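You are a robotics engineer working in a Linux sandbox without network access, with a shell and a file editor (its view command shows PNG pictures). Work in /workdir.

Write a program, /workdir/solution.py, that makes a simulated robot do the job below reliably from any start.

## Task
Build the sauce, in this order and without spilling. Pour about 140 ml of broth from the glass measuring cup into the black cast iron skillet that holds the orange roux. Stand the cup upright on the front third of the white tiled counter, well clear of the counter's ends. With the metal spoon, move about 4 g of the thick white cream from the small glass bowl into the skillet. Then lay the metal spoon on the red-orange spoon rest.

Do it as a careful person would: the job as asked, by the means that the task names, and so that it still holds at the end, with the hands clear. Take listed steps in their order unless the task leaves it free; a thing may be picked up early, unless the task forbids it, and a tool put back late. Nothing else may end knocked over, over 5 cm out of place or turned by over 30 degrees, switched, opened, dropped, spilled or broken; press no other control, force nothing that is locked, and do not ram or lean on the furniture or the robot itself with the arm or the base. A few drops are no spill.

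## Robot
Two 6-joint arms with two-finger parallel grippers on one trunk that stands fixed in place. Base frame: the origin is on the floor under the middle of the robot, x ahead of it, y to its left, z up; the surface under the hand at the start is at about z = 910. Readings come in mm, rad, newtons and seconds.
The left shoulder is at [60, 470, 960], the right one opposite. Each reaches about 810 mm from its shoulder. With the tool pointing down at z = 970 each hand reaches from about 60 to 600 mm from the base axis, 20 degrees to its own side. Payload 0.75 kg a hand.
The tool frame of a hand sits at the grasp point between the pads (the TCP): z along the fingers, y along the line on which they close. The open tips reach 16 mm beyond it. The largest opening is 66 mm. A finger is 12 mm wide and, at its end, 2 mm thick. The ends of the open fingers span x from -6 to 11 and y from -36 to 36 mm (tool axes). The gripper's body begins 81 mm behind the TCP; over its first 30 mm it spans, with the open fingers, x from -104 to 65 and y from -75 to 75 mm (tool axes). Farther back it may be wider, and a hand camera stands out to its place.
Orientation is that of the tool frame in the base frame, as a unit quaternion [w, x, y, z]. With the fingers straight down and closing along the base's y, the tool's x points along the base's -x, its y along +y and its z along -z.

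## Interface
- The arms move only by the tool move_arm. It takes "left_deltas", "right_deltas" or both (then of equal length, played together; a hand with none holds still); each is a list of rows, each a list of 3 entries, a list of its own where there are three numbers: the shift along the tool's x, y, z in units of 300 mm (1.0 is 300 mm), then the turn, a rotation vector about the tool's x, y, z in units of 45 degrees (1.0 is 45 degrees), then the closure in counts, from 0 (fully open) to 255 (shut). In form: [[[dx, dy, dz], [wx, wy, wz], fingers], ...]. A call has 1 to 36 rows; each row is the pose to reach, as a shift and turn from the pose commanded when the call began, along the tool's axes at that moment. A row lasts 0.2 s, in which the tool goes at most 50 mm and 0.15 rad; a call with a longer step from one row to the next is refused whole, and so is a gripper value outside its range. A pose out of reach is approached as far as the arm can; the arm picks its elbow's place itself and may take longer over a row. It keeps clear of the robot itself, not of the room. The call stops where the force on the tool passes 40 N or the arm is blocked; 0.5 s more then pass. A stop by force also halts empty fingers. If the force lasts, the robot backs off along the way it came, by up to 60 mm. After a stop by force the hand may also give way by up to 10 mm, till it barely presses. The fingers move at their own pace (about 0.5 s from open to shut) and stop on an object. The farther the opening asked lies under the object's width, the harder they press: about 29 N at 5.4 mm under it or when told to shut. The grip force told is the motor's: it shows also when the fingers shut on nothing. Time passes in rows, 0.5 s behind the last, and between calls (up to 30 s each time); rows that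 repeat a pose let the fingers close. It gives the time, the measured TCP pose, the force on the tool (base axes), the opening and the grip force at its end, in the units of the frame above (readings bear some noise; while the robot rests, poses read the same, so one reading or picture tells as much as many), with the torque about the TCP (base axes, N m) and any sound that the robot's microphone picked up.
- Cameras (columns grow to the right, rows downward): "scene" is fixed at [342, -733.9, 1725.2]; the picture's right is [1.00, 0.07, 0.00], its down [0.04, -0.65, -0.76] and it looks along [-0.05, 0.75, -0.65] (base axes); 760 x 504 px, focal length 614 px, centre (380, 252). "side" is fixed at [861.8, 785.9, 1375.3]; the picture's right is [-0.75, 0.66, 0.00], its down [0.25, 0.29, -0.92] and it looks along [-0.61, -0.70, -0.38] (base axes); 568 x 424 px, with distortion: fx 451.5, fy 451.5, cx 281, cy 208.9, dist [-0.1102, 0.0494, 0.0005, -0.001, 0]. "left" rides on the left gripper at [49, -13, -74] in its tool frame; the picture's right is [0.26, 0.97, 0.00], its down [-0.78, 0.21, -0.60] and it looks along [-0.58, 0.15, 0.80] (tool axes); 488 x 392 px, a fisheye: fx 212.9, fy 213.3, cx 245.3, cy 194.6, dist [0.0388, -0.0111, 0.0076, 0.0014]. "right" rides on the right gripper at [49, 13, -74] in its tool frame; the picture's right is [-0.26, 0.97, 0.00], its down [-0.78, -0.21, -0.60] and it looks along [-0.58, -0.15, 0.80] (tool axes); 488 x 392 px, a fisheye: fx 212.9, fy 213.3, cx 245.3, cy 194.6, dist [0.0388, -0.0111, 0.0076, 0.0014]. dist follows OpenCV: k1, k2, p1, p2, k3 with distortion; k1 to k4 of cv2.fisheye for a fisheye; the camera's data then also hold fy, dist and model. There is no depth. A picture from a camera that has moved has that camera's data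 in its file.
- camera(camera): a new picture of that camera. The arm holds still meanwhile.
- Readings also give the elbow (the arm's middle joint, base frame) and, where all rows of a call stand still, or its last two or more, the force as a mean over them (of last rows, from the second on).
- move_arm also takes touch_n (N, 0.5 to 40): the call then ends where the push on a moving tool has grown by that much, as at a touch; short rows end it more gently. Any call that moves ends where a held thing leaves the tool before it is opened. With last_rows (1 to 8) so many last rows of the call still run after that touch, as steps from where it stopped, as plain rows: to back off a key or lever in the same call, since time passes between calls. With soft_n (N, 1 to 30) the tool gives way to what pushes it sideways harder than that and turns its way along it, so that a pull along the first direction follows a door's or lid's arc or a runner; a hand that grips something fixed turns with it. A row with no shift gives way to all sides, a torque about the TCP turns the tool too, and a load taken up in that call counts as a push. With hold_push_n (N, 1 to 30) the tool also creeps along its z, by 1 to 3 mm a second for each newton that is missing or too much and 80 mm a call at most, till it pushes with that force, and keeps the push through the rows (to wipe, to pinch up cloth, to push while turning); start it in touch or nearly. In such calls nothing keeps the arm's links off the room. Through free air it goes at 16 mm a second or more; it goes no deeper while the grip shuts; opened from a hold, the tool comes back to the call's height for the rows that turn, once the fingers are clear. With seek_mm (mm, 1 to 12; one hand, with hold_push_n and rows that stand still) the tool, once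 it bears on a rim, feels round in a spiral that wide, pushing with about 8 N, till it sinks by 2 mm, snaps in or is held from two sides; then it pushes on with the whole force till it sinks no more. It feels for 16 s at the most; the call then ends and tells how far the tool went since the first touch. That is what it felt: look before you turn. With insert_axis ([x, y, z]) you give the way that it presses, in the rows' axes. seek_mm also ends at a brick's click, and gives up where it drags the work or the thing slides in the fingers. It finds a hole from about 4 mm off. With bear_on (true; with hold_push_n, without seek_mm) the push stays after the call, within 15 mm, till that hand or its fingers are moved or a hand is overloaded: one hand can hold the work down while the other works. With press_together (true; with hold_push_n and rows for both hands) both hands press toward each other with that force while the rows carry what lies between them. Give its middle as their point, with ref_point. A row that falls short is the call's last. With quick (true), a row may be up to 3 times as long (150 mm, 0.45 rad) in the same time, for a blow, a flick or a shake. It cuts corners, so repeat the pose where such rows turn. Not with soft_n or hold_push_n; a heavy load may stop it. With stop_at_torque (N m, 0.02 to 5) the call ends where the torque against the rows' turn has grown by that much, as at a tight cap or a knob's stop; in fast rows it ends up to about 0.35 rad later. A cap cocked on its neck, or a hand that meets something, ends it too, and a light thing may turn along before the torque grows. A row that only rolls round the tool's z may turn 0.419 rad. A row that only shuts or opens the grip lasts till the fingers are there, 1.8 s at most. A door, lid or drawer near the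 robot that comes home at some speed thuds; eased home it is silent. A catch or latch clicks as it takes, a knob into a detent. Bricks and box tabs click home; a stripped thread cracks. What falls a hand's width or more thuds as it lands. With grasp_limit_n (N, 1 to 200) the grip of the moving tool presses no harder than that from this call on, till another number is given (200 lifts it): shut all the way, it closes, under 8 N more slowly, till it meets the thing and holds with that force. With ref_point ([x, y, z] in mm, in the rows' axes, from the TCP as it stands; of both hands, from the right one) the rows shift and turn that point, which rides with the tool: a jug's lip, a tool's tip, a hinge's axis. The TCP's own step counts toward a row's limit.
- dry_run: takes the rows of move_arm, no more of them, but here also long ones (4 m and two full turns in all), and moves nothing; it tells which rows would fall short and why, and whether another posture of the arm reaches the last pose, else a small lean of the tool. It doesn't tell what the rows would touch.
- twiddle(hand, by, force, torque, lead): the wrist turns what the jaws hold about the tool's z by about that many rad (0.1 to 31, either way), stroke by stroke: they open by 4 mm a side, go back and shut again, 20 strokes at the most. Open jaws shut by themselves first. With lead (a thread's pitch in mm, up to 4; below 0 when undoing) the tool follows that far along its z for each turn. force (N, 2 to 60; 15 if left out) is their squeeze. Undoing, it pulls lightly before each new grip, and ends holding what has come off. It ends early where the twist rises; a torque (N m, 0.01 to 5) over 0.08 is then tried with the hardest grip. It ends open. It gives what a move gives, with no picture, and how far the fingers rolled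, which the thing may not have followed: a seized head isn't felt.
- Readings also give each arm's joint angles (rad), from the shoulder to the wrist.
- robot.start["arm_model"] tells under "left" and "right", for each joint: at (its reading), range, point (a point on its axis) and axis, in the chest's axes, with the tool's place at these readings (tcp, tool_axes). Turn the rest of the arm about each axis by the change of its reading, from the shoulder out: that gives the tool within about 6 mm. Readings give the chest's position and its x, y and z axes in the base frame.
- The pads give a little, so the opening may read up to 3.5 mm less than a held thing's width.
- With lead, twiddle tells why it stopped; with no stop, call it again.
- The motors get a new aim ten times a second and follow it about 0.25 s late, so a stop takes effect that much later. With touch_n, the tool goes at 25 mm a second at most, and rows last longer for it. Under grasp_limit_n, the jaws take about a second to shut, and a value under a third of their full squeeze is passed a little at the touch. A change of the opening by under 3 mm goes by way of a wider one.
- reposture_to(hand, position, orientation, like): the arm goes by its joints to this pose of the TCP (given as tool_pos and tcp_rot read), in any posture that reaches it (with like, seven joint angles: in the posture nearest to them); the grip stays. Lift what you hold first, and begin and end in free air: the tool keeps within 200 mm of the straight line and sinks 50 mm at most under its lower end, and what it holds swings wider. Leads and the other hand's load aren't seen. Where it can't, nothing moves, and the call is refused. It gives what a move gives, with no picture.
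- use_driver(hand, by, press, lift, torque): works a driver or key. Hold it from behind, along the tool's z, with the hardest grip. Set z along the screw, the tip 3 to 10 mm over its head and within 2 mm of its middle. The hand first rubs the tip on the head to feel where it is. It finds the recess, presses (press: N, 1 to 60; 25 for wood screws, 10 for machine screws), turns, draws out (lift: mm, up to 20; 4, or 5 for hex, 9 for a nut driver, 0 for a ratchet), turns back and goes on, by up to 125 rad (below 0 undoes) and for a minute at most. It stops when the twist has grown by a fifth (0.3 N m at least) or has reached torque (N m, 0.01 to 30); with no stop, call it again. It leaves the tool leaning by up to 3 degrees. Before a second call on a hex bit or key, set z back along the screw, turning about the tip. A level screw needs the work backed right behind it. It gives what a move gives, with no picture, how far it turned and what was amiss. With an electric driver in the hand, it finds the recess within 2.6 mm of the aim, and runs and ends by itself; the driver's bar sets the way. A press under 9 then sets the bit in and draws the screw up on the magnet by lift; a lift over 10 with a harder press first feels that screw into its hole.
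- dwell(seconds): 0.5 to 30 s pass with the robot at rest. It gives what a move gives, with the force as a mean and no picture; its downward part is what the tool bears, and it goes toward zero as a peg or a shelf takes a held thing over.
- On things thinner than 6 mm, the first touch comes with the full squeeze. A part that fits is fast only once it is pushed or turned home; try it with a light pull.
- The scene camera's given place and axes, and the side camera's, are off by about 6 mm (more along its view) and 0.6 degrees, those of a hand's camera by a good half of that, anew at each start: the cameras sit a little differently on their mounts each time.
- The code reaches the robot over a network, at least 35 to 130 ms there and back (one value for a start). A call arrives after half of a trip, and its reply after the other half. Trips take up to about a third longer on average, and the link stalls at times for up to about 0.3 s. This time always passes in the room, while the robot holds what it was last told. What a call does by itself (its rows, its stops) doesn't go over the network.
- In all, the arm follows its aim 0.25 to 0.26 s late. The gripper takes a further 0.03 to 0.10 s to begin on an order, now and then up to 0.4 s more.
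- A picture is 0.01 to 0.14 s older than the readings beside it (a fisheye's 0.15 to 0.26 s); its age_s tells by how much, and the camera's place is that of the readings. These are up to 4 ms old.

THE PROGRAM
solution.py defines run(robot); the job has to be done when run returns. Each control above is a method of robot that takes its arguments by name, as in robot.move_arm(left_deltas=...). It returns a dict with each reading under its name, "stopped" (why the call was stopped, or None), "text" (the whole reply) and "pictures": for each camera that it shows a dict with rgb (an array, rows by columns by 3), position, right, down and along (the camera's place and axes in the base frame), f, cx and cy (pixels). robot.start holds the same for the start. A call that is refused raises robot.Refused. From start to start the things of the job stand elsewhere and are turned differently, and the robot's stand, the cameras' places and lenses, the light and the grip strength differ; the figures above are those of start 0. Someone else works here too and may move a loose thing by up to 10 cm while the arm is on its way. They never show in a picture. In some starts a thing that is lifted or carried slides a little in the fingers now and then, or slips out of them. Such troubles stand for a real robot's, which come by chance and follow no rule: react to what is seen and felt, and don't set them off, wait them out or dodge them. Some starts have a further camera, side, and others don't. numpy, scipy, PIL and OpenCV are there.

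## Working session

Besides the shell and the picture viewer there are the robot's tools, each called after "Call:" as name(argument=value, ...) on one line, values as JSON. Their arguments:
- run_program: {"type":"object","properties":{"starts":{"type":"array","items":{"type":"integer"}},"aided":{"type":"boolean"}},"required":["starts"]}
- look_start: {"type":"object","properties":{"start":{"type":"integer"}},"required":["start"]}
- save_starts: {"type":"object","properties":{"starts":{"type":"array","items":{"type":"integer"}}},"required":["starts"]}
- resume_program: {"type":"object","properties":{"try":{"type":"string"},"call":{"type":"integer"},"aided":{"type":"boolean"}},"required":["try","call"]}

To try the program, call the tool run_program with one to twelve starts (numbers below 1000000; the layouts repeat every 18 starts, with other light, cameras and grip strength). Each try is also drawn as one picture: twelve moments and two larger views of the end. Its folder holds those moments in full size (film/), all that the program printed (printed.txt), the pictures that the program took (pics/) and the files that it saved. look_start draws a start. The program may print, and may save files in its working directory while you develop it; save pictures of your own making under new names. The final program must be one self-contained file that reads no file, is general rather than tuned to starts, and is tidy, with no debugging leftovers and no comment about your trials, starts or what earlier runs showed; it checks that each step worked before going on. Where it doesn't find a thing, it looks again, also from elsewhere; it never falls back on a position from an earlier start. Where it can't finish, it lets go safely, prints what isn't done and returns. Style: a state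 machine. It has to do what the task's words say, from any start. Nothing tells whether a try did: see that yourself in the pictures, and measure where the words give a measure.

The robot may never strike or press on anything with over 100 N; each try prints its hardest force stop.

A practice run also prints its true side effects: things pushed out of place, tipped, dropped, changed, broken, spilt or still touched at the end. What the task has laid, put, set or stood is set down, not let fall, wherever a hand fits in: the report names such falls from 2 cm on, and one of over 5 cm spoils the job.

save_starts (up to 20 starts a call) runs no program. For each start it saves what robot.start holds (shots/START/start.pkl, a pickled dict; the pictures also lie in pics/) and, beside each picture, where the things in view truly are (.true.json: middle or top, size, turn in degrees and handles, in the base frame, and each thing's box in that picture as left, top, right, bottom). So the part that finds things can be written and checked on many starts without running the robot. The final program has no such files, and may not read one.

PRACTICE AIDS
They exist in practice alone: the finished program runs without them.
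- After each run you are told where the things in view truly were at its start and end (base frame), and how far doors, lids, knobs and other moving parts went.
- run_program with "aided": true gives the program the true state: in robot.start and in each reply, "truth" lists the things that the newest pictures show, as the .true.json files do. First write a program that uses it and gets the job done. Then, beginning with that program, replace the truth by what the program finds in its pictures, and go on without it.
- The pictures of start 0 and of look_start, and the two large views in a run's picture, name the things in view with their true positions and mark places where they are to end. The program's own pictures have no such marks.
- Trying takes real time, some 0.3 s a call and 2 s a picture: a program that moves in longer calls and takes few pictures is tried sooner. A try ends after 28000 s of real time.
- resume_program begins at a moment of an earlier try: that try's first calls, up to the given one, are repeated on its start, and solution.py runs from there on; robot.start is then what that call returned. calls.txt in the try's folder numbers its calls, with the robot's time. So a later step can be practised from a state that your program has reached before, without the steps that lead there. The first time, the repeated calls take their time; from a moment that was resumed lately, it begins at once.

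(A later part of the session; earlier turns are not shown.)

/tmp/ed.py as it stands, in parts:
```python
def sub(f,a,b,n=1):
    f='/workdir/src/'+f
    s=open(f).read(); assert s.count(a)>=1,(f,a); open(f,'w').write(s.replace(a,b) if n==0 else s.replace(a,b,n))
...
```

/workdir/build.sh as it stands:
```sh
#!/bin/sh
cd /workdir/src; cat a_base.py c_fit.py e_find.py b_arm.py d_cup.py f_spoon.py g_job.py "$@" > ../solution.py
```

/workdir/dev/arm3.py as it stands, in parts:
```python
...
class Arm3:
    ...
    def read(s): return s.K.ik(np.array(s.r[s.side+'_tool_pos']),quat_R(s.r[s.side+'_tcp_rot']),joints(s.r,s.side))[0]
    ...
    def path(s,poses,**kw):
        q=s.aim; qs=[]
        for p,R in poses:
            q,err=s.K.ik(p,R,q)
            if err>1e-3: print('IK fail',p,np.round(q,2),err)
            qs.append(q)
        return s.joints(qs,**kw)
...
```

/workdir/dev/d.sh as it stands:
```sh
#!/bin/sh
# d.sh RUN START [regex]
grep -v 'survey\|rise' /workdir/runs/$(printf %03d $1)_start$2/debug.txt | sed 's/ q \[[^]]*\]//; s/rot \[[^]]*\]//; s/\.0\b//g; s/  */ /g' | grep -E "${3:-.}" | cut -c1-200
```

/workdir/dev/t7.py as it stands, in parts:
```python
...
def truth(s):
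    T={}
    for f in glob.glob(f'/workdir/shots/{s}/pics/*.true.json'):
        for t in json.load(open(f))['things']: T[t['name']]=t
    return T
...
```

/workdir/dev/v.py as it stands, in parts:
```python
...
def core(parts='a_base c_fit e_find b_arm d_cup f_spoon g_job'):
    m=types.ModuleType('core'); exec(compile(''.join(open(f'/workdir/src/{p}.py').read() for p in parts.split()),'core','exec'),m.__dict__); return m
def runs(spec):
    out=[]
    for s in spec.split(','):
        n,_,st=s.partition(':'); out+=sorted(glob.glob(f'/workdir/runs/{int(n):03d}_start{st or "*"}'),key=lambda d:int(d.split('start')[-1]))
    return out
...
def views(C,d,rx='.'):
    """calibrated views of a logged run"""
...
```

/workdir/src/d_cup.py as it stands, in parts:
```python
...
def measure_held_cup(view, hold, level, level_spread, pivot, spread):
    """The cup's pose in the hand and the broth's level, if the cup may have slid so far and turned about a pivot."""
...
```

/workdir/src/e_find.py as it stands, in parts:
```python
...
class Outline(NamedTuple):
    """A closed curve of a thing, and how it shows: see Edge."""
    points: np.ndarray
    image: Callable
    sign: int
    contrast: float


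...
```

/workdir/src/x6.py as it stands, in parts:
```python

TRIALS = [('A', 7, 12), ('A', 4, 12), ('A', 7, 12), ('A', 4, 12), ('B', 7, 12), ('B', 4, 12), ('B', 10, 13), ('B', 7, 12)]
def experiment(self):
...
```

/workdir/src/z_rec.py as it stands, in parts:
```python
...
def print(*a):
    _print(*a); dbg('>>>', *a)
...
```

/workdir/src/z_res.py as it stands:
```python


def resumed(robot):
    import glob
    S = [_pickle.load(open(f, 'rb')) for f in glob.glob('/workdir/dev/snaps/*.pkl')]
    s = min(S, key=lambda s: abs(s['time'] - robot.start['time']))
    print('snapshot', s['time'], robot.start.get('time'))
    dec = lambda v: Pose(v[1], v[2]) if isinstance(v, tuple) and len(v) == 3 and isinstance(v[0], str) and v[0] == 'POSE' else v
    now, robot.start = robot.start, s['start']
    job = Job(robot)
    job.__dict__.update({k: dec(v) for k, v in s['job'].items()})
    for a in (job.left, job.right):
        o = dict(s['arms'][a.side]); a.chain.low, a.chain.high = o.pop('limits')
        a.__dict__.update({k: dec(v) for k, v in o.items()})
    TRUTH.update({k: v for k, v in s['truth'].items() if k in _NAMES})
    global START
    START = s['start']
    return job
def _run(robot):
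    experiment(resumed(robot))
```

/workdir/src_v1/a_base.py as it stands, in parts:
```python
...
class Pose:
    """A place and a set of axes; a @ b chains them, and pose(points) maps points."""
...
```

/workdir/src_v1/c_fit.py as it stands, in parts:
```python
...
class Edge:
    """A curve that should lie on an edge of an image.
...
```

Call:
resume_program(try="031_start16", call=83, aided=true)

```text
start 16: the program ran to its end; ended at 201 s after 42 calls; force stops 0; side effects: dessert spoon is still touched; picture: runs/033_start16/film.png
truly, at the start (base frame, mm): measuring cup middle [420.0, -360.0, 959.0], turned -135.0 degrees; cast iron skillet middle [365.0, -185.0, 935.0], turned -135.0 degrees; front counter top [400.0, -270.0, 910.0], turned -90.0 degrees; spoon middle [364.0, 165.0, 919.0], turned -7.0 degrees; prep bowl middle [430.0, 60.0, 932.0], turned -90.0 degrees; spoon rest middle [410.0, 335.0, 917.0], turned -90.0 degrees
truly, at the end (base frame, mm): measuring cup middle [381.0, -353.0, 959.0], turned -145.0 degrees; cast iron skillet middle [365.0, -185.0, 935.0], turned -135.0 degrees; front counter top [400.0, -270.0, 910.0], turned -90.0 degrees; spoon middle [373.0, 88.0, 974.0], turned -25.0 degrees; prep bowl middle [430.0, 60.0, 932.0], turned -90.0 degrees; spoon rest middle [410.0, 335.0, 917.0], turned -90.0 degrees; shrimp piece middle [720.0, 145.0, 936.0], turned 179.0 degrees; shrimp piece middle [724.0, 91.0, 935.0], turned -102.0 degrees; sausage half slice middle [706.0, 212.0, 935.0], turned -178.0 degrees; shrimp piece middle [728.0, 128.0, 935.0], turned 176.0 degrees; shrimp piece middle [731.0, 69.0, 936.0], turned -61.0 degrees; shrimp piece middle [733.0, 111.0, 936.0], turned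 176.0 degrees; shrimp piece middle [736.0, 92.0, 945.0], turned -121.0 degrees; shrimp piece middle [734.0, 161.0, 936.0], turned 179.0 degrees; shrimp piece middle [741.0, 138.0, 944.0], turned -86.0 degrees; sausage slice middle [695.0, 276.0, 935.0], turned -23.0 degrees
truly, parts that move: stove oven dial turns from 0 (shut) to 260 (open) degrees: 0 at the start, 0 to 0 on the way, 0 at the end; top drawer slides from 0 (shut) to 475 (open) mm: 0 at the start, 0 to 0 on the way, 0 at the end; cooker dial turns from 0 (shut) to 120 (open) degrees: 0 at the start, 0 to 0 on the way, 0 at the end; second drawer slides from 0 (shut) to 475 (open) mm: 0 at the start, 0 to 0 on the way, 0 at the end
snapshot 133.8 133.9
A 7 16.8 10.3 [372.0, 89.0, 971.0] 31 915.0 -> 0.71
A 4 11.0 6.9 [372.0, 89.0, 974.0] 30 920.0 -> 4.44
A 7 11.5 7.8 [372.0, 88.0, 972.0] 29 918.0 -> 6.72
A 4 12.6 6.9 [370.0, 90.0, 974.0] 32 916.0 -> 9.36
B 7 10.7 6.7 [373.0, 88.0, 973.0] 30 918.0 -> 2.15
B 4 11.1 4.9 [373.0, 88.0, 975.0] 30 919.0 -> 0.83
B 10 12.4 11.3 [372.0, 88.0, 969.0] 30 913.0 -> 7.15
B 7 9.8 7.0 [372.0, 88.0, 972.0] 30 916.0 -> 2.23
wall 553 began 19:23:57
```

```bash
cd /workdir; python - <<'E'
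s=open('src/x6.py').read()
s=s.replace("TRIALS = [('A', 7, 12), ('A', 4, 12), ('A', 7, 12), ('A', 4, 12), ('B', 7, 12), ('B', 4, 12), ('B', 10, 13), ('B', 7, 12)]",
"TRIALS = [('B', 8.5, 7.5), ('B', 8.5, 7.5), ('B', 8.5, 12), ('B', 11, 10), ('B', 8.5, 7.5), ('B', 7, 6), ('B', 8.5, 12), ('B', 8.5, 12), ('B', 9.5, 12), ('B', 8.5, 12)]")
open('src/x6.py','w').write(s)
E
./build.sh z_rec.py z_res.py x6.py; grep -n "TRIALS =" solution.py
```

```text
1497:TRIALS = [('B', 8.5, 7.5), ('B', 8.5, 7.5), ('B', 8.5, 12), ('B', 11, 10), ('B', 8.5, 7.5), ('B', 7, 6), ('B', 8.5, 12), ('B', 8.5, 12), ('B', 9.5, 12), ('B', 8.5, 12)]
```

Call:
resume_program(try="031_start16", call=83, aided=true)

```text
start 16: the program ran to its end; ended at 218 s after 52 calls; force stops 0; side effects: dessert spoon is still touched; picture: runs/034_start16/film.png
truly, at the start (base frame, mm): measuring cup middle [420.0, -360.0, 959.0], turned -135.0 degrees; cast iron skillet middle [365.0, -185.0, 935.0], turned -135.0 degrees; front counter top [400.0, -270.0, 910.0], turned -90.0 degrees; spoon middle [364.0, 165.0, 919.0], turned -7.0 degrees; prep bowl middle [430.0, 60.0, 932.0], turned -90.0 degrees; spoon rest middle [410.0, 335.0, 917.0], turned -90.0 degrees
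truly, at the end (base frame, mm): measuring cup middle [381.0, -353.0, 959.0], turned -145.0 degrees; cast iron skillet middle [365.0, -185.0, 935.0], turned -135.0 degrees; front counter top [400.0, -270.0, 910.0], turned -90.0 degrees; spoon middle [374.0, 88.0, 974.0], turned -25.0 degrees; prep bowl middle [430.0, 60.0, 932.0], turned -90.0 degrees; spoon rest middle [410.0, 335.0, 917.0], turned -90.0 degrees; shrimp piece middle [720.0, 145.0, 936.0], turned 179.0 degrees; shrimp piece middle [724.0, 91.0, 935.0], turned -102.0 degrees; sausage half slice middle [706.0, 212.0, 935.0], turned -178.0 degrees; shrimp piece middle [728.0, 128.0, 935.0], turned 176.0 degrees; shrimp piece middle [731.0, 69.0, 936.0], turned -61.0 degrees; shrimp piece middle [733.0, 111.0, 936.0], turned 176.0 degrees; shrimp piece middle [736.0, 92.0, 945.0], turned -121.0 degrees; shrimp piece middle [734.0, 161.0, 936.0], turned 179.0 degrees; shrimp piece middle [741.0, 138.0, 944.0], turned -86.0 degrees; sausage slice middle [695.0, 276.0, 935.0], turned -23.0 degrees
snapshot 133.8 133.9
B 8.5 13.2 12.4 [372.0, 88.0, 969.0] 31 913.0 -> 6.58
B 8.5 6.5 7.7 [373.0, 88.0, 973.0] 33 913.0 -> 5.68
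B 8.5 10.1 8.2 [373.0, 87.0, 972.0] 31 916.0 -> 7.05
B 11 9.5 9.6 [370.0, 89.0, 971.0] 34 911.0 -> 7.41
B 8.5 5.3 7.3 [373.0, 88.0, 972.0] 30 917.0 -> 4.2
B 7 4.4 5.8 [373.0, 88.0, 973.0] 30 918.0 -> 5.09
B 8.5 11.7 9.4 [372.0, 89.0, 970.0] 30 914.0 -> 4.0
B 8.5 9.2 7.0 [373.0, 87.0, 972.0] 30 917.0 -> 1.08
B 9.5 11.3 10.0 [373.0, 89.0, 969.0] 30 914.0 -> 7.44
B 8.5 10.0 7.8 [372.0, 88.0, 971.0] 30 916.0 -> 3.46
wall 548 began 19:35:30
```

```bash
cd /workdir; cat dev/v.py; dev/d.sh 31 9 '>>>|watch|tilted|standing|pan' | head -70
```

```text
import sys,glob,re,pickle,numpy as np,cv2,types
from PIL import Image
np.set_printoptions(suppress=True,linewidth=220,precision=2)
def core(parts='a_base c_fit e_find b_arm d_cup f_spoon g_job'):
    m=types.ModuleType('core'); exec(compile(''.join(open(f'/workdir/src/{p}.py').read() for p in parts.split()),'core','exec'),m.__dict__); return m
def runs(spec):
    out=[]
    for s in spec.split(','):
        n,_,st=s.partition(':'); out+=sorted(glob.glob(f'/workdir/runs/{int(n):03d}_start{st or "*"}'),key=lambda d:int(d.split('start')[-1]))
    return out
def load(d): return pickle.load(open(d+'/log.pkl','rb'))
def pics(d,rx='.'):
    P=[e for e in load(d) if e['kind']=='camera']
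    for i,e in enumerate(P): e['i']=i; e['pic']=e['r']['pictures'][e['kw']['camera']]; e['run']=d.split('/')[-1]
    return [e for e in P if re.search(rx,e['kw']['camera'][0]+':'+e['tag'])]
def label(im,t,c=(0,255,0)):
    im=np.ascontiguousarray(np.clip(im,0,255).astype(np.uint8))
    if im.ndim==2: im=np.dstack([im]*3)
    cv2.putText(im,t,(3,13),0,.45,c); return im
def tile(ims,cols,out='/workdir/dev/m1.png'):
    h=max(i.shape[0] for i in ims); w=max(i.shape[1] for i in ims)
    W=np.zeros((h*((len(ims)+cols-1)//cols),w*cols,3),np.uint8)
    for k,i in enumerate(ims): W[(k//cols)*h:(k//cols)*h+i.shape[0],(k%cols)*w:(k%cols)*w+i.shape[1]]=i
    Image.fromarray(W).save(out)
if __name__=='__main__':
    ims=[]; sc=float(sys.argv[4])
    for d in runs(sys.argv[1]):
        for e in pics(d,sys.argv[2]):
            im=e['pic']['rgb']
            if len(sys.argv)>5: x0,y0,x1,y1=map(int,sys.argv[5:9]); im=im[y0:y1,x0:x1]
            ims.append(label(cv2.resize(im,None,fx=sc,fy=sc,interpolation=cv2.INTER_CUBIC if sc>1 else cv2.INTER_AREA),f"{e['run'].split('start')[-1]}/{e['i']} {e['tag']}"))
    tile(ims,int(sys.argv[3]))
def draw(edges,values,scale=2,box=None,t=''):
    v=edges[0].view; im=cv2.resize(np.clip(v.rgb,0,255).astype(np.uint8),None,fx=scale,fy=scale,interpolation=cv2.INTER_CUBIC)
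    for e in edges:
        n,f,vis,w=e.search(values,2); p=e.pixels(values); near=np.abs(((p-f)*n).sum(1))<1.2
        for a,vi,ww,ne in zip(p,vis,w,near):
            if np.abs(a).max()<2000: cv2.circle(im,tuple(np.round(((a+.5)*scale-.5)*16).astype(int)),16,(0,200,0) if vi and ww>.5 and ne else (0,0,255) if vi else (255,0,255),-1,cv2.LINE_AA,4)
    if box is not None:
        x0,y0,x1,y1=[int(b*scale) for b in box]; im=im[max(y0,0):y1,max(x0,0):x1]
    return label(im,t,(0,160,0))
class _R: pass
def views(C,d,rx='.'):
    """calibrated views of a logged run"""
    import os
    L=load(d); P=pics(d); s=int(d.split('start')[-1])
    r=_R(); r.start=pickle.load(open(d+'/start.pkl','rb')) if os.path.exists(d+'/start.pkl') else pickle.load(open(f'/workdir/shots/{s}/start.pkl','rb'))
    arms={h:C.Arm(r,h) for h in('left','right')}; out=[]
    def mk(e):
        a=arms[e['side']]; a.reply={e['side']+'_width':e['width']}; v=C.View(e['pic'],e['reading']); a.place(v); v.e=e; v.name=f"{s}/{e['i']} {e['tag']}"; v.arm=a; v.truth=e['truth']; return v
    f=d+'/cal.pkl'
    if os.path.exists(f):
        for h,(o,p,R) in pickle.load(open(f,'rb')).items(): arms[h].offsets=o; arms[h].mount=C.Pose(p,R)
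    else:
        for h,a in arms.items():
            S=[mk(e) for e in P if e['side']==h and (e['tag'].lower()=='survey' or ('023_' in d and e['i'] in(10,11,18,19,23,26,28)))]
            if S:
                fm=C.fit_mount; C.fit_mount=lambda V,m:fm([v for v in V if v.e['tag'].lower()=='survey'],m); pl=a.place
                def place(v): a.reply={h+'_width':v.e['width']}; pl(v)
                a.place=place; a.calibrate(S); C.fit_mount=fm; a.place=pl
        pickle.dump({h:(a.offsets,a.mount.pos,a.mount.rot) for h,a in arms.items()},open(f,'wb'))
    return [mk(e) for e in P if re.search(rx,e['side'][0]+':'+e['tag'])]
 #27 t=48.5 w6 r check_pan aim [ 274.2 -34. 1103.7] err [-3.4 -0.3 -6.6] F [0, -1, 3.7] w 66.1 ([370, -160, 959], -135, 0, 910)
 #28 t=52.6 w8 l check_pan aim [ 248.5 169. 1112.7] err [-4.8 -1.2 -1.2] F [6, -4.1, 6.6] w 66.1 ([319, 386, 919], -162, 0, 910)
 [pic 12 call 29 right check_pan] ([370, -160, 959], -135, 0, 910)
 [pic 13 call 30 left check_pan] ([319, 386, 919], -162, 0, 910)
pan [344.73 62.3 917. ] [366.04 61.86 911.21]
standing [ 369.34 -145.12 916.13] 44.39 73.29 0
 [pic 18 call 43 right take_cup.watch_cup] ([373, -162, 964], -138, 3, 912)
watch 0.73 4.2 [-45.49 -0.21 36.09] 3.37 0.71 73.29 73.19
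 #45 t=78.8 w7 r pour.bring_cup_over_pan aim [ 232.8 -65.7 1035.2] err [-0.4 0.6 1.6] F [-2.7, -10.3, -6] w 4.2 ([270, -32, 1034], -131, 0, 985)
 [pic 19 call 46 left pour.bring_cup_over_pan.watch_pan] ([319, 386, 919], -162, 0, 910)
pan shift [1.49 0.54 0. ]
 [pic 20 call 48 right pour.watch_cup] ([264, -39, 1040], -131, 21, 970)
watch 0.53 4.2 [-44.98 -0.15 36.14] 21.8 1.1 73.29 73.11
 [pic 21 call 50 right pour.watch_cup] ([268, -39, 1047], -131, 44, 967)
watch 0.46 4.2 [-43.7 -0.09 38.05] 47.83 4.25 51.01 54.24
tilted 45.3 44.68 54.24 97.67
 [pic 22 call 52 right pour.watch_cup] ([269, -36, 1048], -130, 48, 967)
watch 0.28 4.2 [-43.49 -0.02 38.24] 52.02 4.76 38.63 41.27
tilted 51.98 51.52 38.63 170.42
 [pic 23 call 56 right stand_cup.put_cup_down.watch_cup] ([332, -156, 990], -142, 4, 937)
watch 0.54 4.2 [-48.15 -0.17 31.55] -7.64 -2.79 38.63 39.64
>>> check_cup: the measuring cup is not seen
 #103 t=169.8 w5 r check_pan aim [ 274.7 -33.1 1102.1] err [ 4.3 -0.8 -2. ] F [1.8, 2.4, 6.9] w 66.1 ([332, -154, 959], -143, 0, 910)
 #104 t=173.9 w5 l check_pan aim [ 248.8 169.7 1111.1] err [-0.4 0.2 1.1] F [8.5, -6.8, 7.5] w 66.1 ([319, 386, 919], -162, 0, 910)
 [pic 43 call 105 right check_pan] ([332, -154, 959], -143, 0, 910)
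 [pic 44 call 106 left check_pan] ([319, 386, 919], -162, 0, 910)
pan [345.06 62.9 915.48] [366.7 61.63 909.73]
>>> check_cup: the measuring cup is not seen
 #147 t=231.5 w4 r check_pan aim [ 274.9 -32.9 1101.9] err [ 4.6 -1.1 -1.7] F [2.1, 0.8, 6.3] w 66.1 ([332, -154, 959], -143, 0, 910)
 #148 t=235.6 w4 l check_pan aim [ 248.9 169.8 1110.9] err [-3.5 -0.4 1.5] F [7.4, -4.5, 6.8] w 66.1 ([319, 386, 919], -162, 0, 910)
 [pic 64 call 149 right check_pan] ([332, -154, 959], -143, 0, 910)
 [pic 65 call 150 left check_pan] ([319, 386, 919], -162, 0, 910)
pan [345.12 62.64 915.56] [366.69 61.54 910.15]
>>> check_cup: the measuring cup is not seen
 #191 t=293.8 w4 r check_pan aim [ 275.2 -32.6 1102.4] err [ 2. -3.6 -0.8] F [1, 0.7, 5.4] w 66.1 ([332, -154, 959], -143, 0, 910)
 #192 t=297.9 w4 l check_pan aim [ 249.2 170. 1111.4] err [-0.8 -2. 3.5] F [9.2, -6.6, 7.3] w 66.1 ([319, 386, 919], -162, 0, 910)
 [pic 85 call 193 right check_pan] ([332, -154, 959], -143, 0, 910)
 [pic 86 call 194 left check_pan] ([319, 386, 919], -162, 0, 910)
pan [344.91 62.8 914.95] [366.53 61.21 910.04]
>>> check_cup: the measuring cup is not seen
>>> Not done: the broth is not poured; the cup is not stood at the front of the counter; the cream is not in the skillet; the spoon is not on its rest.
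>>> wall 968 began 18:36:20
```

```bash
cd /workdir; dev/d.sh 31 9 '>>>|survey:' | head; python dev/v.py 31:9 'r:(pour.watch_cup|check_cup|stand_cup)' 4 0.7; cat dev/t27.py | head -60
```

```text
>>> check_cup: the measuring cup is not seen
>>> check_cup: the measuring cup is not seen
>>> check_cup: the measuring cup is not seen
>>> check_cup: the measuring cup is not seen
>>> Not done: the broth is not poured; the cup is not stood at the front of the counter; the cream is not in the skillet; the spoon is not on its rest.
>>> wall 968 began 18:36:20
from v import *
import time
C=core()
NARROW,WIDE=[0.6, 0.3, 0.8, 1.5, 1.5, 0.3],[1.5,0.5,4,2,7,0.5]
def fit(v,hold,level,ls,spread,pivot):
    def held(x): return hold@C.Pose.about(pivot,C.attitude(*x[3:6]),x[:3])
    def state(x): return v.tool@held(x),x[6],x[7:]
    f=C.Fit([C.broth_edge(v,state),C.bead_edge(v,state)],[0,0,0,0,0,0,level,0,0],[*spread,ls,.015,.015])
    return held(f.values),f.values[6],np.sqrt(np.prod(f.support)),f.merit(f.values)
for d in runs(sys.argv[1]):
    V=[v for v in views(C,d,'r:(take_cup$|.*watch_cup)') if v.e['width']<8]
    G=C.Pose.placing(C.FINGERTIP, [-45.8, 0, 34], C.tool_axes(0, 60 if '026' in d else 51, 180))
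    hold=None; 
    for v in V[:12]:
        j=v.e['job']
        if v.e['tag']=='take_cup':
            level=j['level']; poured=False
            hold,_,s,_=fit(v,G.inverse(),level,.2,[2,1,2,3,.4,.3],C.CUP_BAR); print(v.name,round(s,2),hold.inverse()(C.FINGERTIP)); continue
        tilt=(v.tool@hold).pitch
        if tilt>44: poured=True; level=min(level,C.cup_level(C.held_volume(tilt+1.5)))
        ls=3 if poured else .3
        t0=time.time()
        a=fit(v,hold,level,ls,NARROW,C.CUP_BAR); t1=time.time()-t0; b=fit(v,hold,level,ls,WIDE,np.array([-50,0,45.]))
        print('  ',v.name[:12].ljust(12),'true',v.truth['measuring cup']['tilt'],'w',v.e['width'],f'prior {tilt:.1f} L{level:.1f}',*[f"| {(v.tool@h).pitch:5.1f} L{l:.1f} s{s:.2f} m{m:.0f} {h.inverse()(C.FINGERTIP).round(0)}" for h,l,s,m in(a,b)],round(t1,2))
        c=b if b[3]>a[3]+6 else a
        if c[2]>.45 and not(poured and tilt<20 and 'pour' in v.e['tag']): hold=c[0]; level=c[1] if poured else level
```

View /workdir/dev/m1.png

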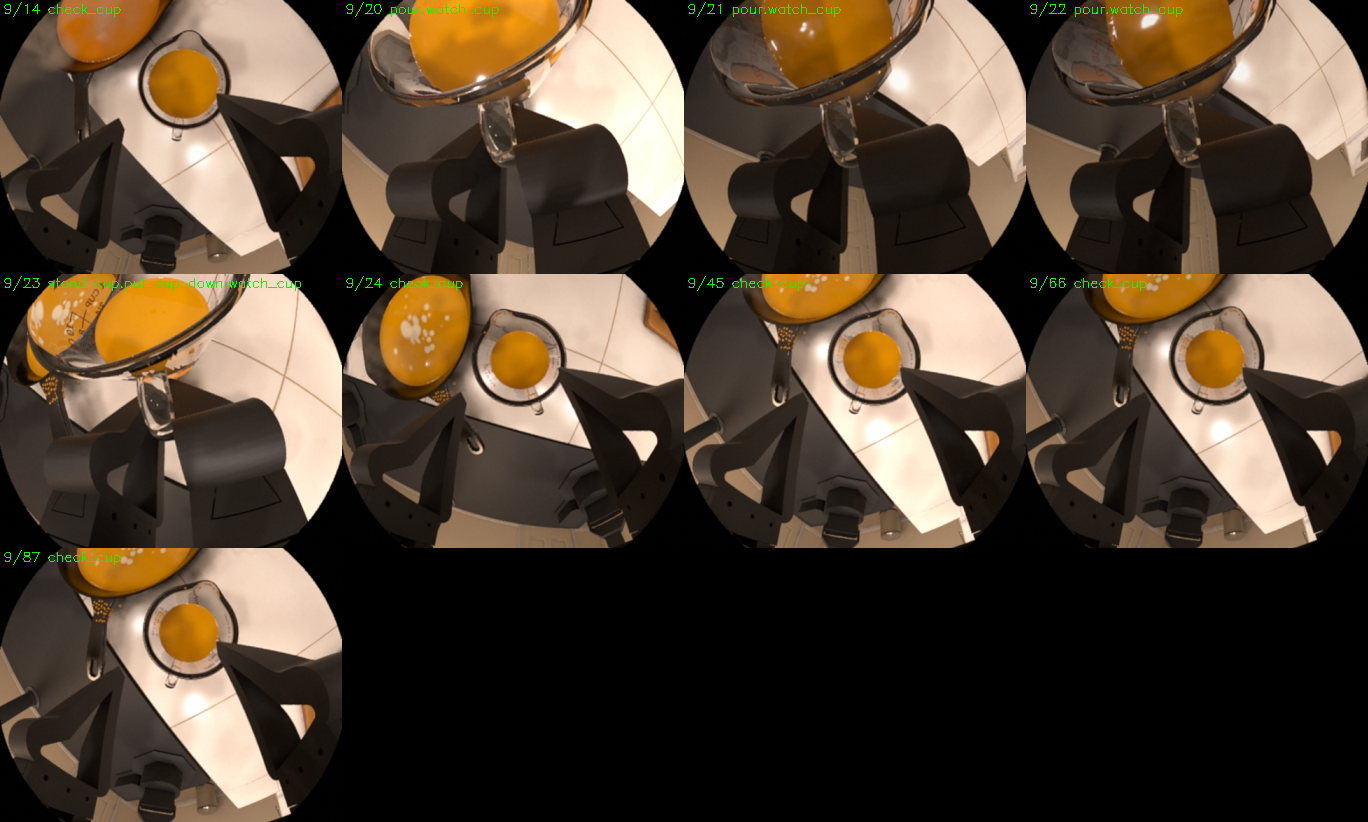

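```bash
cd /workdir; ls runs | tail -32 | tr '\n' ' '; for s in 1 5 12 16; do echo "== $s"; dev/d.sh 31 $s 'watch_cup\]|^watch|^tilted|^standing|^held|setback' | cut -c1-150; done
```

```text
023_start16 023_start2 023_start8 024_start1 024_start12 024_start16 024_start4 024_start5 024_start9 025_start1 025_start12 025_start16 025_start4 026_start1 026_start12 026_start16 026_start4 026_start5 026_start9 027_start9 028_start9 029_start12 030_start12 031_start1 031_start12 031_start16 031_start3 031_start5 031_start9 032_start3 033_start16 034_start16 == 1
standing [ 373.92 -194.46 912.54] 44.32 73.46 0
held 0.76 [-46.42 0.21 38.23] 73.45
 [pic 18 call 41 right take_cup.watch_cup] ([371, -210, 970], -136, 2, 919)
watch 0.6 4.3 [-46.15 0.19 38.18] 2.85 0.7 73.46 73.5
setback 55
 [pic 20 call 46 right pour.watch_cup] ([315, -123, 1037], -108, 21, 968)
watch 0.6 4.3 [-45.93 0.27 37.67] 21.41 0.73 73.46 73.47
 [pic 21 call 48 right pour.watch_cup] ([316, -122, 1044], -107, 44, 963)
watch 0.63 4.3 [-45.18 0.09 38.56] 45.72 1.8 51.07 54.16
tilted 45.19 44.65 54.16 98.95
 [pic 22 call 50 right pour.watch_cup] ([317, -121, 1043], -108, 48, 962)
watch 0.54 4.3 [-44.94 0.09 38.53] 50.02 2.16 42.33 47.49
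tilted 49.68 49.66 47.49 130.8
 [pic 23 call 52 right pour.watch_cup] ([317, -120, 1043], -108, 49, 962)
watch 0.66 4.3 [-44.64 0.08 38.53] 50.94 2.45 40.41 45.12
tilted 50.8 50.64 45.12 141.84
 [pic 24 call 56 right stand_cup.put_cup_down.watch_cup] ([343, -213, 990], -123, 2, 939)
watch 0.76 4.3 [-45.64 0.02 37.35] -1.63 1.15 45.12 45.62
standing [ 345.96 -192.56 916.34] 56.07 44.65 144.04
== 5
standing [ 379.63 -298.62 910.31] 44.45 73.44 0
held 0.49 [-46.81 -0.1 40.75] 73.39
 [pic 18 call 42 right take_cup.watch_cup] ([371, -307, 976], -134, 2, 924)
watch 0.35 4.6 [-46.58 -0.04 40.69] 2.01 0.63 73.44 73.28
setback 55
 [pic 20 call 47 right pour.watch_cup] ([301, -216, 1038], -116, 22, 969)
watch 0.65 4.6 [-46.34 -0.04 40.9 ] 22.28 1.08 73.44 73.3
 [pic 21 call 49 right pour.watch_cup] ([301, -213, 1045], -114, 44, 965)
watch 0.5 4.4 [-46.3 -0.07 40.89] 44.37 1.07 51.48 51.6
tilted 45.2 44.39 51.6 111.17
 [pic 22 call 51 right pour.watch_cup] ([299, -215, 1045], -114, 47, 964)
watch 0.64 4.4 [-46.1 -0.18 40.95] 47.79 1.31 46.22 47.36
tilted 47.59 47.55 47.36 131.29
 [pic 23 call 53 right pour.watch_cup] ([300, -214, 1045], -113, 48, 964)
watch 0.66 4.4 [-46.01 -0.16 40.7 ] 48.63 1.31 44.27 45.92
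tilted 48.56 48.63 45.92 137.99
 [pic 24 call 57 right stand_cup.put_cup_down.watch_cup] ([336, -303, 987], -134, 0, 938)
watch 0.69 4.4 [-45.86 -0.49 40.45] -0.4 1.28 45.92 46.01
standing [ 351.89 -293. 913.95] 43.48 45.85 138.32
== 12
standing [ 429.08 -144.19 911.38] 44.64 73.51 0
held 0.79 [-46.25 0. 37.43] 73.52
 [pic 18 call 42 right take_cup.watch_cup] ([423, -158, 966], -136, 4, 912)
watch 0.78 4.6 [-45.52 0.05 37.6 ] 4.58 1.66 73.51 73.4
setback 70
 [pic 20 call 47 right pour.watch_cup] ([357, -82, 1042], -110, 21, 974)
watch 0.65 4.6 [-45.21 0.11 37.21] 21.18 1.94 73.51 73.47
 [pic 21 call 49 right pour.watch_cup] ([356, -83, 1047], -109, 44, 967)
watch 0.67 4.6 [-45.23 0.15 36.85] 44.4 1.64 50.99 52.68
tilted 45.15 44.69 52.68 106.4
 [pic 22 call 51 right pour.watch_cup] ([358, -86, 1046], -110, 47, 966)
watch 0.65 4.6 [-45.59 0.27 35.85] 46.63 0.78 46.31 47.08
tilted 47.66 47.49 47.08 132.99
 [pic 23 call 53 right pour.watch_cup] ([357, -86, 1043], -110, 48, 962)
watch 0.73 4.6 [-45.61 0.31 35.5 ] 47.44 0.59 46.07 44.03
tilted 47.38 47.63 44.03 147.13
 [pic 24 call 57 right stand_cup.put_cup_down.watch_cup] ([387, -162, 991], -123, 0, 941)
watch 0.81 4.6 [-45.79 0.17 35.39] -0.65 0.82 44.03 44.71
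standing [ 394.48 -143.22 915.5 ] 57.3 45.31 141.25
== 16
standing [ 427.69 -341.57 913.28] 44.04 73.17 0
held 0.74 [-46. 0.24 41.3 ] 73.21
 [pic 18 call 41 right take_cup.watch_cup] ([419, -357, 972], -135, 2, 921)
watch 0.61 4.3 [-46.14 0.2 41.65] 1.63 -0.11 73.17 73.33
setback 55
 [pic 20 call 46 right pour.watch_cup] ([334, -252, 1042], -123, 22, 972)
watch 0.59 4.3 [-45.99 0.16 41.79] 21.77 0.04 73.17 73.23
 [pic 21 call 48 right pour.watch_cup] ([334, -251, 1046], -123, 45, 967)
watch 0.5 4.3 [-45.87 0.15 41.9 ] 44.98 0.4 51.1 53.13
tilted 45.39 44.62 53.13 102.33
 [pic 22 call 50 right pour.watch_cup] ([334, -251, 1046], -122, 48, 966)
watch 0.6 4.3 [-45.56 0.03 42.5 ] 49.48 1.07 43.94 48.37
tilted 48.89 48.81 48.37 125.09
 [pic 23 call 52 right pour.watch_cup] ([335, -250, 1046], -122, 50, 966)
watch 0.62 4.3 [-45.29 -0.1 42.63] 51.03 1.44 40.39 44.58
tilted 50.8 50.65 44.58 142.74
 [pic 24 call 56 right stand_cup.put_cup_down.watch_cup] ([378, -353, 988], -145, 2, 937)
watch 0.81 4.3 [-46.36 -0.17 41.82] -1.86 -0.09 44.58 45.92
standing [ 389.78 -335.93 916.34] 34.41 43.78 146.41
```

```bash
cd /workdir; cat > dev/t30.py <<'E'
from v import *
C=core()
for d in runs(sys.argv[1]):
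    for v in views(C,d,'r:.*watch_cup'):
        j=v.e['job']; hold=C.Pose(*j['cup_hold']); level=j['level']; tilt=(v.tool@hold).pitch
        ls=3 if tilt>40 else 1 if 'put_cup' in v.e['tag'] else .5
        a=C.measure_held_cup(v,hold,level,ls,C.CUP_BAR,[0.6,0.3,0.8,1.5,1.5,0.3]); b=C.measure_held_cup(v,hold,level,ls,[-50,0,50],[1.5,.5,4,2,7,.5])
        c=C.measure_held_cup(v,hold,level,ls*1.5,C.CUP_BAR,[0.4,0.3,0.5,1.,.6,0.3])
        print(v.name[:10].ljust(10),'true',v.truth['measuring cup']['tilt'],'w',v.e['width'],f'prior {tilt:.1f} L{level:.1f}',*[f"| {(v.tool@h.hold).pitch:5.1f} L{h.level:.1f} s{h.support:.2f} m{h.merit:.0f}" for h in(a,b,c)])
E
cd dev; python t30.py 31:1,31:5,31:9,31:12,31:16
```

```text
1/18 take_ true 2 w 4.3 prior 2.3 L73.5 |   2.9 L73.5 s0.60 m44 |   3.2 L73.5 s0.61 m44 |   2.5 L73.4 s0.60 m43
1/20 pour. true 21 w 4.3 prior 21.4 L73.5 |  21.4 L73.5 s0.60 m41 |  22.4 L73.5 s0.63 m44 |  21.3 L73.6 s0.59 m41
1/21 pour. true 44 w 4.3 prior 44.6 L51.1 |  45.7 L54.2 s0.63 m40 |  46.3 L54.5 s0.67 m42 |  44.7 L53.0 s0.57 m37
1/22 pour. true 48 w 4.3 prior 49.7 L42.3 |  50.0 L47.5 s0.54 m32 |  49.8 L46.2 s0.60 m36 |  49.8 L47.7 s0.55 m33
1/23 pour. true 49 w 4.3 prior 50.6 L40.4 |  50.9 L45.1 s0.66 m41 |  50.9 L43.8 s0.66 m41 |  50.7 L45.4 s0.66 m41
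1/24 stand true 2 w 4.3 prior -0.3 L45.1 |  -1.6 L45.6 s0.76 m75 |  -1.6 L44.7 s0.79 m77 |  -0.7 L46.9 s0.75 m73
5/18 take_ true 2 w 4.6 prior 1.6 L73.4 |   2.0 L73.3 s0.35 m24 |   4.3 L73.2 s0.44 m28 |   1.7 L73.1 s0.35 m24
5/20 pour. true 22 w 4.6 prior 21.4 L73.4 |  22.3 L73.3 s0.65 m35 |  22.9 L73.4 s0.70 m37 |  21.7 L73.0 s0.61 m34
5/21 pour. true 44 w 4.4 prior 44.4 L51.5 |  44.4 L51.6 s0.50 m31 |  44.5 L51.6 s0.50 m31 |  44.4 L51.6 s0.50 m31
5/22 pour. true 47 w 4.4 prior 47.5 L46.2 |  47.8 L47.4 s0.64 m33 |  48.1 L47.1 s0.60 m33 |  47.6 L47.3 s0.63 m33
5/23 pour. true 48 w 4.4 prior 48.6 L44.3 |  48.6 L45.9 s0.66 m33 |  49.0 L45.7 s0.66 m33 |  48.7 L46.1 s0.66 m32
5/24 stand true 0 w 4.4 prior -0.4 L45.9 |  -0.4 L46.0 s0.69 m45 |   0.1 L45.9 s0.80 m50 |  -0.4 L46.1 s0.68 m45
9/18 take_ true 3 w 4.2 prior 2.6 L73.3 |   3.4 L73.2 s0.73 m50 |   4.5 L73.2 s0.73 m49 |   2.9 L72.9 s0.70 m46
9/20 pour. true 21 w 4.2 prior 21.4 L73.3 |  21.8 L73.1 s0.53 m35 |  23.0 L73.1 s0.65 m41 |  21.4 L72.9 s0.52 m36
9/21 pour. true 44 w 4.2 prior 44.7 L51.0 |  44.6 L51.5 s0.39 m24 |  47.8 L54.2 s0.46 m30 |  44.8 L52.2 s0.37 m22
9/22 pour. true 48 w 4.2 prior 51.5 L38.6 |  52.0 L41.3 s0.28 m23 |  49.2 L38.4 s0.32 m26 |  51.6 L41.4 s0.29 m23
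9/23 stand true 4 w 4.2 prior -0.6 L38.6 |  -2.3 L38.6 s0.00 m25 |  -7.6 L39.6 s0.54 m44 |  -0.7 L38.6 s0.00 m22
12/18 take true 4 w 4.6 prior 3.0 L73.5 |   4.6 L73.4 s0.78 m54 |   5.5 L73.5 s0.81 m57 |   3.7 L72.9 s0.78 m53
12/20 pour true 21 w 4.6 prior 20.9 L73.5 |  21.2 L73.5 s0.65 m43 |  22.0 L73.4 s0.67 m44 |  21.0 L73.5 s0.64 m43
12/21 pour true 44 w 4.6 prior 44.7 L51.0 |  44.4 L52.7 s0.67 m46 |  44.8 L52.2 s0.66 m47 |  44.7 L53.1 s0.66 m45
12/22 pour true 47 w 4.6 prior 47.5 L46.3 |  46.6 L47.1 s0.65 m47 |  47.1 L46.8 s0.67 m48 |  47.2 L47.6 s0.64 m45
12/23 pour true 48 w 4.6 prior 47.6 L46.1 |  47.4 L44.0 s0.73 m48 |  47.9 L43.8 s0.71 m47 |  47.5 L44.1 s0.71 m48
12/24 stan true 0 w 4.6 prior -0.9 L44.0 |  -0.6 L44.7 s0.81 m78 |  -0.7 L44.6 s0.81 m79 |  -0.6 L44.8 s0.81 m78
16/18 take true 2 w 4.3 prior 1.6 L73.2 |   1.6 L73.3 s0.61 m53 |   1.0 L73.4 s0.66 m56 |   1.7 L73.3 s0.60 m52
16/20 pour true 22 w 4.3 prior 21.6 L73.2 |  21.8 L73.2 s0.59 m47 |  21.9 L73.2 s0.59 m48 |  21.7 L73.2 s0.58 m47
16/21 pour true 45 w 4.3 prior 44.6 L51.1 |  45.0 L53.1 s0.50 m39 |  44.9 L52.0 s0.54 m43 |  44.7 L52.6 s0.50 m39
16/22 pour true 48 w 4.3 prior 48.8 L43.9 |  49.5 L48.4 s0.60 m44 |  50.2 L48.4 s0.64 m46 |  49.1 L48.3 s0.60 m45
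16/23 pour true 50 w 4.3 prior 50.7 L40.4 |  51.0 L44.6 s0.62 m46 |  51.2 L44.6 s0.63 m47 |  50.8 L44.8 s0.63 m47
16/24 stan true 2 w 4.3 prior -0.3 L44.6 |  -1.9 L45.9 s0.81 m88 |  -2.0 L45.7 s0.81 m89 |  -0.9 L47.2 s0.81 m86
```

```bash
cd /workdir; cat dev/ed.py; python - <<'E'
import sys; sys.path.insert(0,'dev')
from ed import *
import os; os.chdir('/workdir')
sub('e_find','''    """A closed curve of a thing, and how it shows: see Edge."""
    points: np.ndarray
    image: Callable
    sign: int
    contrast: float
''','''    """A closed curve of a thing, how it shows (see Edge), and by how much its height may be off."""
    points: np.ndarray
    image: Callable
    sign: int
    contrast: float
    slack: float = 0.0
''') if False else None
E
sed -n 1,40p dev/fake2.py; dev/d.sh 26 16 'spoon' | tail -30 | cut -c1-200
```

```text
def sub(f,a,b,n=1):
    f='/workdir/src/'+f
    s=open(f).read(); assert s.count(a)>=1,(f,a); open(f,'w').write(s.replace(a,b) if n==0 else s.replace(a,b,n))
def between(f,a,b,new):
    f='/workdir/src/'+f
    s=open(f).read(); i=s.index(a); j=s.index(b,i); open(f,'w').write(s[:i]+new+s[j:])
import sys,os; sys.path.insert(0,'/workdir'); sys.path.insert(0,'/workdir/dev')
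from fake import Fake,np
os.chdir('/tmp'); import solution as C
def go(n):
    R=Fake(n); T={t['name']:t for t in R.start['truth']}; R.r['text']='time'
    def tp(n):
        t=T[n]; c=np.array(t['centre'][:2]); y=t['yaw']
        if n=='measuring cup': y+=180; c=c+17*C.heading(y)[:2]
        if n=='cast iron skillet': c=c-66*C.heading(y)[:2]
        if n=='spoon rest': y+=90
        return C.standing(c,y)
    N={'skillet':'cast iron skillet','bowl of cream':'prep bowl'}; W={k:tp(k) for k in('measuring cup','cast iron skillet','spoon','spoon rest','prep bowl')}; S={'level':73.2}
    def sight(s,v,g=None,e=0):
        k=N.get(s.name,s.name); j=C.JOBS[0]
        if k=='spoon' and len(j.undone)==1: return C.Sighting(1,j.spoon)
        if k=='measuring cup' and j.first_level and j.level<70: return C.Sighting(1,j.cup)
        return C.Sighting(1,W[k])
    C.Shape.sight=C.Shape.fit=sight; C.Arm.calibrate=lambda s,v:None
    C.place_for_cup=lambda v,c,p:c.pos-[20,0,0]; C.measure_standing_cup=lambda v,g,l:(g,73.2 if l==70 else l)
    C.measure_held_cup=lambda v,h,l,ls,p,sp:C.HeldCup(1,1,h,l); C.measure_held_spoon=lambda v,h,sp:(h,1)
    C.cream_on_spoon=lambda v,h:0. if 'empty' in C.LOG[-1]['tag'] else 4.
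    C.Arm.width=lambda s:4.5
    C.LOG.clear(); C._run(C.Recorder(R)); j=C.JOBS[0]
    Q={h:np.array([e['r'][h+'_joint angles'] for e in C.LOG if e['kind']=='move_arm']) for h in('left','right')}
    print(n,'setback',j.lip_setback,'time',R.r['time'],'calls',len(C.LOG),'pics',sum(e['kind']=='camera' for e in C.LOG),'min q4',Q['left'][:,3].min().round(2),Q['right'][:,3].min().round(2),'max',Q['left'][:,3].max().round(2),Q['right'][:,3].max().round(2))
for n in (map(int,sys.argv[1:]) if sys.argv[1:] else range(18)): go(n)
 [pic 67 call 202 left scoop.watch_spoon] ([370, 88, 1024], -26, 14, 993)
spoon 0.91 5.8 [91.88 -0. 7.99] 3.45
 #204 t=328.4 w22 l let_go.put_spoon_back aim [ 332.2 -54. 1033.5] err [ 0. -0.4 0.1] F [4.6, -11, 4.2] w 18 ([332, -43, 957], -41, 27, 905)
 #205 t=329.8 w21 l let_go.put_spoon_back aim [ 332.2 -54. 1063.5] err [-0.3 -1. -1.2] F [-4.9, 14.1, -7.9] w 18 ([332, -43, 957], -41, 27, 905)
 #206 t=330.9 w22 l let_go.put_spoon_back aim [ 332.1 -54. 1070. ] err [-0.4 -0. 0.9] F [-5.2, 13.9, -8.1] w 65.9 ([332, -43, 957], -41, 27, 906)
 #220 t=355.1 w104 l take_spoon.move_left aim [ 360. 330. 1150.] err [ 0.9 -0.1 -0.2] F [-6.1, 1.5, -7] w 65.9 ([332, -43, 957], -41, 26, 906)
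 #221 t=358.3 w47 l take_spoon.move_left aim [ 399.3 307.2 1070. ] err [-0.6 -2.6 0.7] F [-7.7, 3.7, -3.7] w 65.9 ([332, -43, 957], -41, 26, 906)
 #222 t=359.5 w21 l take_spoon.move_left aim [ 399.2 307.2 1059.6] err [ 0.2 -1.2 -3.1] F [18.2, -7.8, 5.8] w 65.9 ([332, -43, 957], -41, 26, 906)
 [pic 74 call 223 left take_spoon] ([332, -43, 957], -41, 26, 906)
>>> take_spoon: the spoon is not seen
 #224 t=361.7 w65 l let_go.put_spoon_back aim [ 399.2 307.2 1070. ] err [ 0.7 -0.6 -0.3] F [-14, 6.1, -8.6] w 65.9 ([332, -43, 957], -41, 26, 906)
 #238 t=386.5 w161 l take_spoon.move_left aim [ 360. 330. 1150.] err [ 1.4 -0.7 0.3] F [7.1, -3.9, 0.5] w 65.9 ([332, -44, 957], -41, 26, 906)
 #239 t=389.6 w44 l take_spoon.move_left aim [ 400. 308.2 1070. ] err [-1.6 -1.8 -0.1] F [-17.4, 7.9, -8.7] w 65.9 ([332, -44, 957], -41, 26, 906)
 #240 t=390.8 w13 l take_spoon.move_left aim [ 400. 308.2 1059.6] err [ 0.9 -0.6 -1.9] F [16.1, -7.7, 7.5] w 65.9 ([332, -44, 957], -41, 26, 906)
 [pic 81 call 241 left take_spoon] ([332, -44, 957], -41, 26, 906)
>>> take_spoon: the spoon is not seen
 #242 t=393 w10 l let_go.put_spoon_back aim [ 399.9 308.2 1070. ] err [-0.4 0.5 0.5] F [-13.8, 5.9, -7.3] w 65.9 ([332, -44, 957], -41, 26, 906)
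 #256 t=415.8 w9 l take_spoon.move_left aim [ 360. 330. 1150.] err [ 1. 0.2 -1.1] F [10.8, -6.4, 7.4] w 65.9 ([332, -44, 957], -41, 26, 906)
 #257 t=419 w9 l take_spoon.move_left aim [ 398.8 306.9 1070. ] err [-1.7 -4.4 1.2] F [-14.7, 6.2, -7.7] w 65.9 ([332, -44, 957], -41, 26, 906)
 #258 t=420.1 w1 l take_spoon.move_left aim [ 398.7 306.9 1059.8] err [ 0.6 -0.4 -1.2] F [15.9, -8.5, 6.8] w 65.9 ([332, -44, 957], -41, 26, 906)
 [pic 88 call 259 left take_spoon] ([332, -44, 957], -41, 26, 906)
>>> take_spoon: the spoon is not seen
 #260 t=422.2 w3 l let_go.put_spoon_back aim [ 398.7 306.9 1070. ] err [ 0.2 0. -1.2] F [-14.5, 7, -8.8] w 65.9 ([332, -44, 957], -41, 26, 906)
 #274 t=444.3 w13 l take_spoon.move_left aim [ 360. 330. 1150.] err [ 0.6 -0.6 -0.1] F [-10, 4.9, -11] w 65.9 ([332, -44, 957], -41, 26, 906)
 #275 t=447.4 w7 l take_spoon.move_left aim [ 398.9 306.8 1070. ] err [-1.2 -3.1 1.8] F [-18, 7.6, -9.5] w 65.9 ([332, -44, 957], -41, 26, 906)
 #276 t=448.6 w2 l take_spoon.move_left aim [ 398.9 306.9 1059.7] err [ 0.9 -0.8 -2.3] F [17.9, -8.3, 5.5] w 65.9 ([332, -44, 957], -41, 26, 906)
 [pic 95 call 277 left take_spoon] ([332, -44, 957], -41, 26, 906)
>>> take_spoon: the spoon is not seen
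 #278 t=450.5 w3 l let_go.put_spoon_back aim [ 398.8 306.9 1070. ] err [ 0.3 0. -3.8] F [-10.1, 4.3, -7.5] w 65.9 ([332, -44, 957], -41, 26, 906)
>>> Not done: the cream is not in the skillet; the spoon is not on its rest.
```

```bash
cd /workdir; dev/d.sh 26 16 'left|l (take|scoop|drop)|^spoon|^load|>>>|#' | grep -n -E 'take_spoon|scoop|drop|^spoon|>>>|load|held' | cut -c1-190 | sed -n 1,200p | awk 'NR<=12 || /#(19[0-9]|20[0-3])/ || /held/' | head -50; grep -n -i "left the tool" -r runs/*/debug.txt | cut -c1-200
```

```text
35:>>> 154 ml of broth are poured, and the cup stands upright.
37: #82 t=137.4 w2 l take_spoon.move_left aim [ 322. -22.9 1113.6] err [-2.8 -4.6 -1.7] F [0.3, -3.9, 4.3] w 65.9 ([364, 165, 919], -7, 0, 910)
38: #83 t=144.9 w11 l take_spoon.move_left aim [ 366.1 160.9 1070. ] err [ 1.3 0.9 -1.4] F [8.6, -12.4, 4.7] w 65.9 ([364, 165, 919], -7, 0, 910)
39: #84 t=146.1 w5 l take_spoon.move_left aim [ 366. 160.9 1059.6] err [ 0.8 -0.4 1. ] F [9.7, -13.2, 6.4] w 65.9 ([364, 165, 919], -7, 0, 910)
40: [pic 33 call 85 left take_spoon] ([364, 165, 919], -7, 0, 910)
41: #86 t=147.7 w2 l take_spoon.move_left aim [367.2 159.1 974.8] err [-1.2 -0.2 4.7] F [1.2, -2.1, 6.1] w 32 ([364, 165, 919], -7, 0, 910)
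42: #87 t=148.7 w1 l take_spoon aim [367.2 159.1 974.8] err [-0.6 0.2 0.5] F [0.7, -2.2, 7] w 32 ([364, 165, 919], -7, 0, 910)
43: [pic 34 call 88 left take_spoon] ([364, 165, 919], -7, 0, 910)
44: #89 t=149.9 w2 l take_spoon.move_left aim [366.7 160.3 945.9] err [-0.7 -0.1 0.9] F [0.5, -3.1, 6.2] w 32 ([364, 165, 919], -7, 0, 910)
45: [pic 35 call 90 left take_spoon] ([364, 165, 919], -7, 0, 910)
46: #91 t=151.6 w3 l take_spoon aim [366.8 159.9 929.8] err [ 0.9 -0.7 1.3] F [0.3, -3.2, 6.2] w 32 ([364, 165, 919], -7, 0, 910)
47: #92 t=152.6 w1 l take_spoon aim [366.8 159.9 929.8] err [ 0.5 -0.5 -0.4] F [-3.3, 4.7, 0.8] w 32 ([364, 165, 919], -7, 0, 910)
136: #190 t=308.4 w8 l take_spoon aim [ 364.6 183.1 1048.7] err [ 0.2 1.6 -2.7] F [0.6, -0.5, -9.6] w 5.8 ([362, 190, 1035], -7, 5, 1024)
137: #191 t=310.3 w8 l scoop.move_left aim [ 370. 86.2 1032.4] err [-1. -0.6 1.7] F [0.4, 1.6, 4.4] w 5.8 ([369, 88, 1024], -26, 14, 992)
141: #193 t=313.8 w15 l scoop.dip aim [ 376.8 82.5 1007.3] err [ 0.5 -1.1 1. ] F [-15.5, 18.2, -8.3] w 5.8 ([368, 88, 998], -27, 33, 939)
144: #195 t=315.2 w6 l scoop.dip aim [ 377.4 81.6 1007. ] err [ 2. -0.4 -7. ] F [17.7, -20.8, 5.5] w 5.8 ([370, 88, 990], -25, 31, 933)
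145: #196 t=316.1 w2 l scoop.dip aim [ 377.4 81.6 1007. ] err [ 1.7 -0. -2.8] F [13.3, -15.1, 2.5] w 5.8 ([369, 89, 994], -26, 30, 938)
146: #197 t=317.1 w2 l scoop.dip aim [ 377.4 81.6 1007. ] err [ 0.8 0.2 -0.7] F [16.5, -19.3, 4.4] w 5.8 ([369, 89, 996], -26, 30, 941)
147: #198 t=318 w2 l scoop.dip aim [ 377.4 81.6 1007. ] err [ 0. 0.1 -0.7] F [17.1, -19.6, 5.7] w 5.8 ([368, 89, 996], -26, 30, 941)
148: #199 t=320.2 w9 l scoop.dip aim [380.1 80.3 982. ] err [-1.7 -0. 4.2] F [2.7, -3.9, 4.8] w 5.8 ([369, 87, 976], -26, 30, 921)
149: #200 t=321.7 w11 l scoop.dip aim [ 372.8 83.9 1038.2] err [-2.4 1.5 0.1] F [0.5, 0.1, -8.2] w 5.8 ([367, 90, 1027], -26, 5, 1010)
150: #201 t=323.9 w14 l scoop.dip aim [ 374.2 83.2 1032.9] err [-2.4 1.6 2.3] F [8.4, -13.6, 2.9] w 5.8 ([370, 88, 1024], -26, 14, 993)
154: # 203 ['stopped in row 9 (left hand): the held thing left the tool; the commanded pose is now the measured one']
155:>>> drop_cream: the left arm was stopped (stopped in row 9 (left hand): the held thing left the tool; the commanded pose is now the measured one)
runs/025_start1/debug.txt:66:   # 83 ['stopped in row 5 (right hand): the held thing left the tool; the commanded pose is now the measured one']
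runs/025_start1/debug.txt:83:<run_path>.Trouble: the right arm was stopped (stopped in row 5 (right hand): the held thing left the tool; the commanded pose is now the measured one)
runs/026_start16/debug.txt:259:   # 203 ['stopped in row 9 (left hand): the held thing left the tool; the commanded pose is now the measured one']
runs/026_start16/debug.txt:260:>>> drop_cream: the left arm was stopped (stopped in row 9 (left hand): the held thing left the tool; the commanded pose is now the measured one)
runs/031_start3/debug.txt:50:   # 43 ['stopped in row 1 (right hand): the held thing left the tool; the commanded pose is now the measured one']
runs/031_start3/debug.txt:51:>>> pour: the right arm was stopped (stopped in row 1 (right hand): the held thing left the tool; the commanded pose is now the measured one)
```

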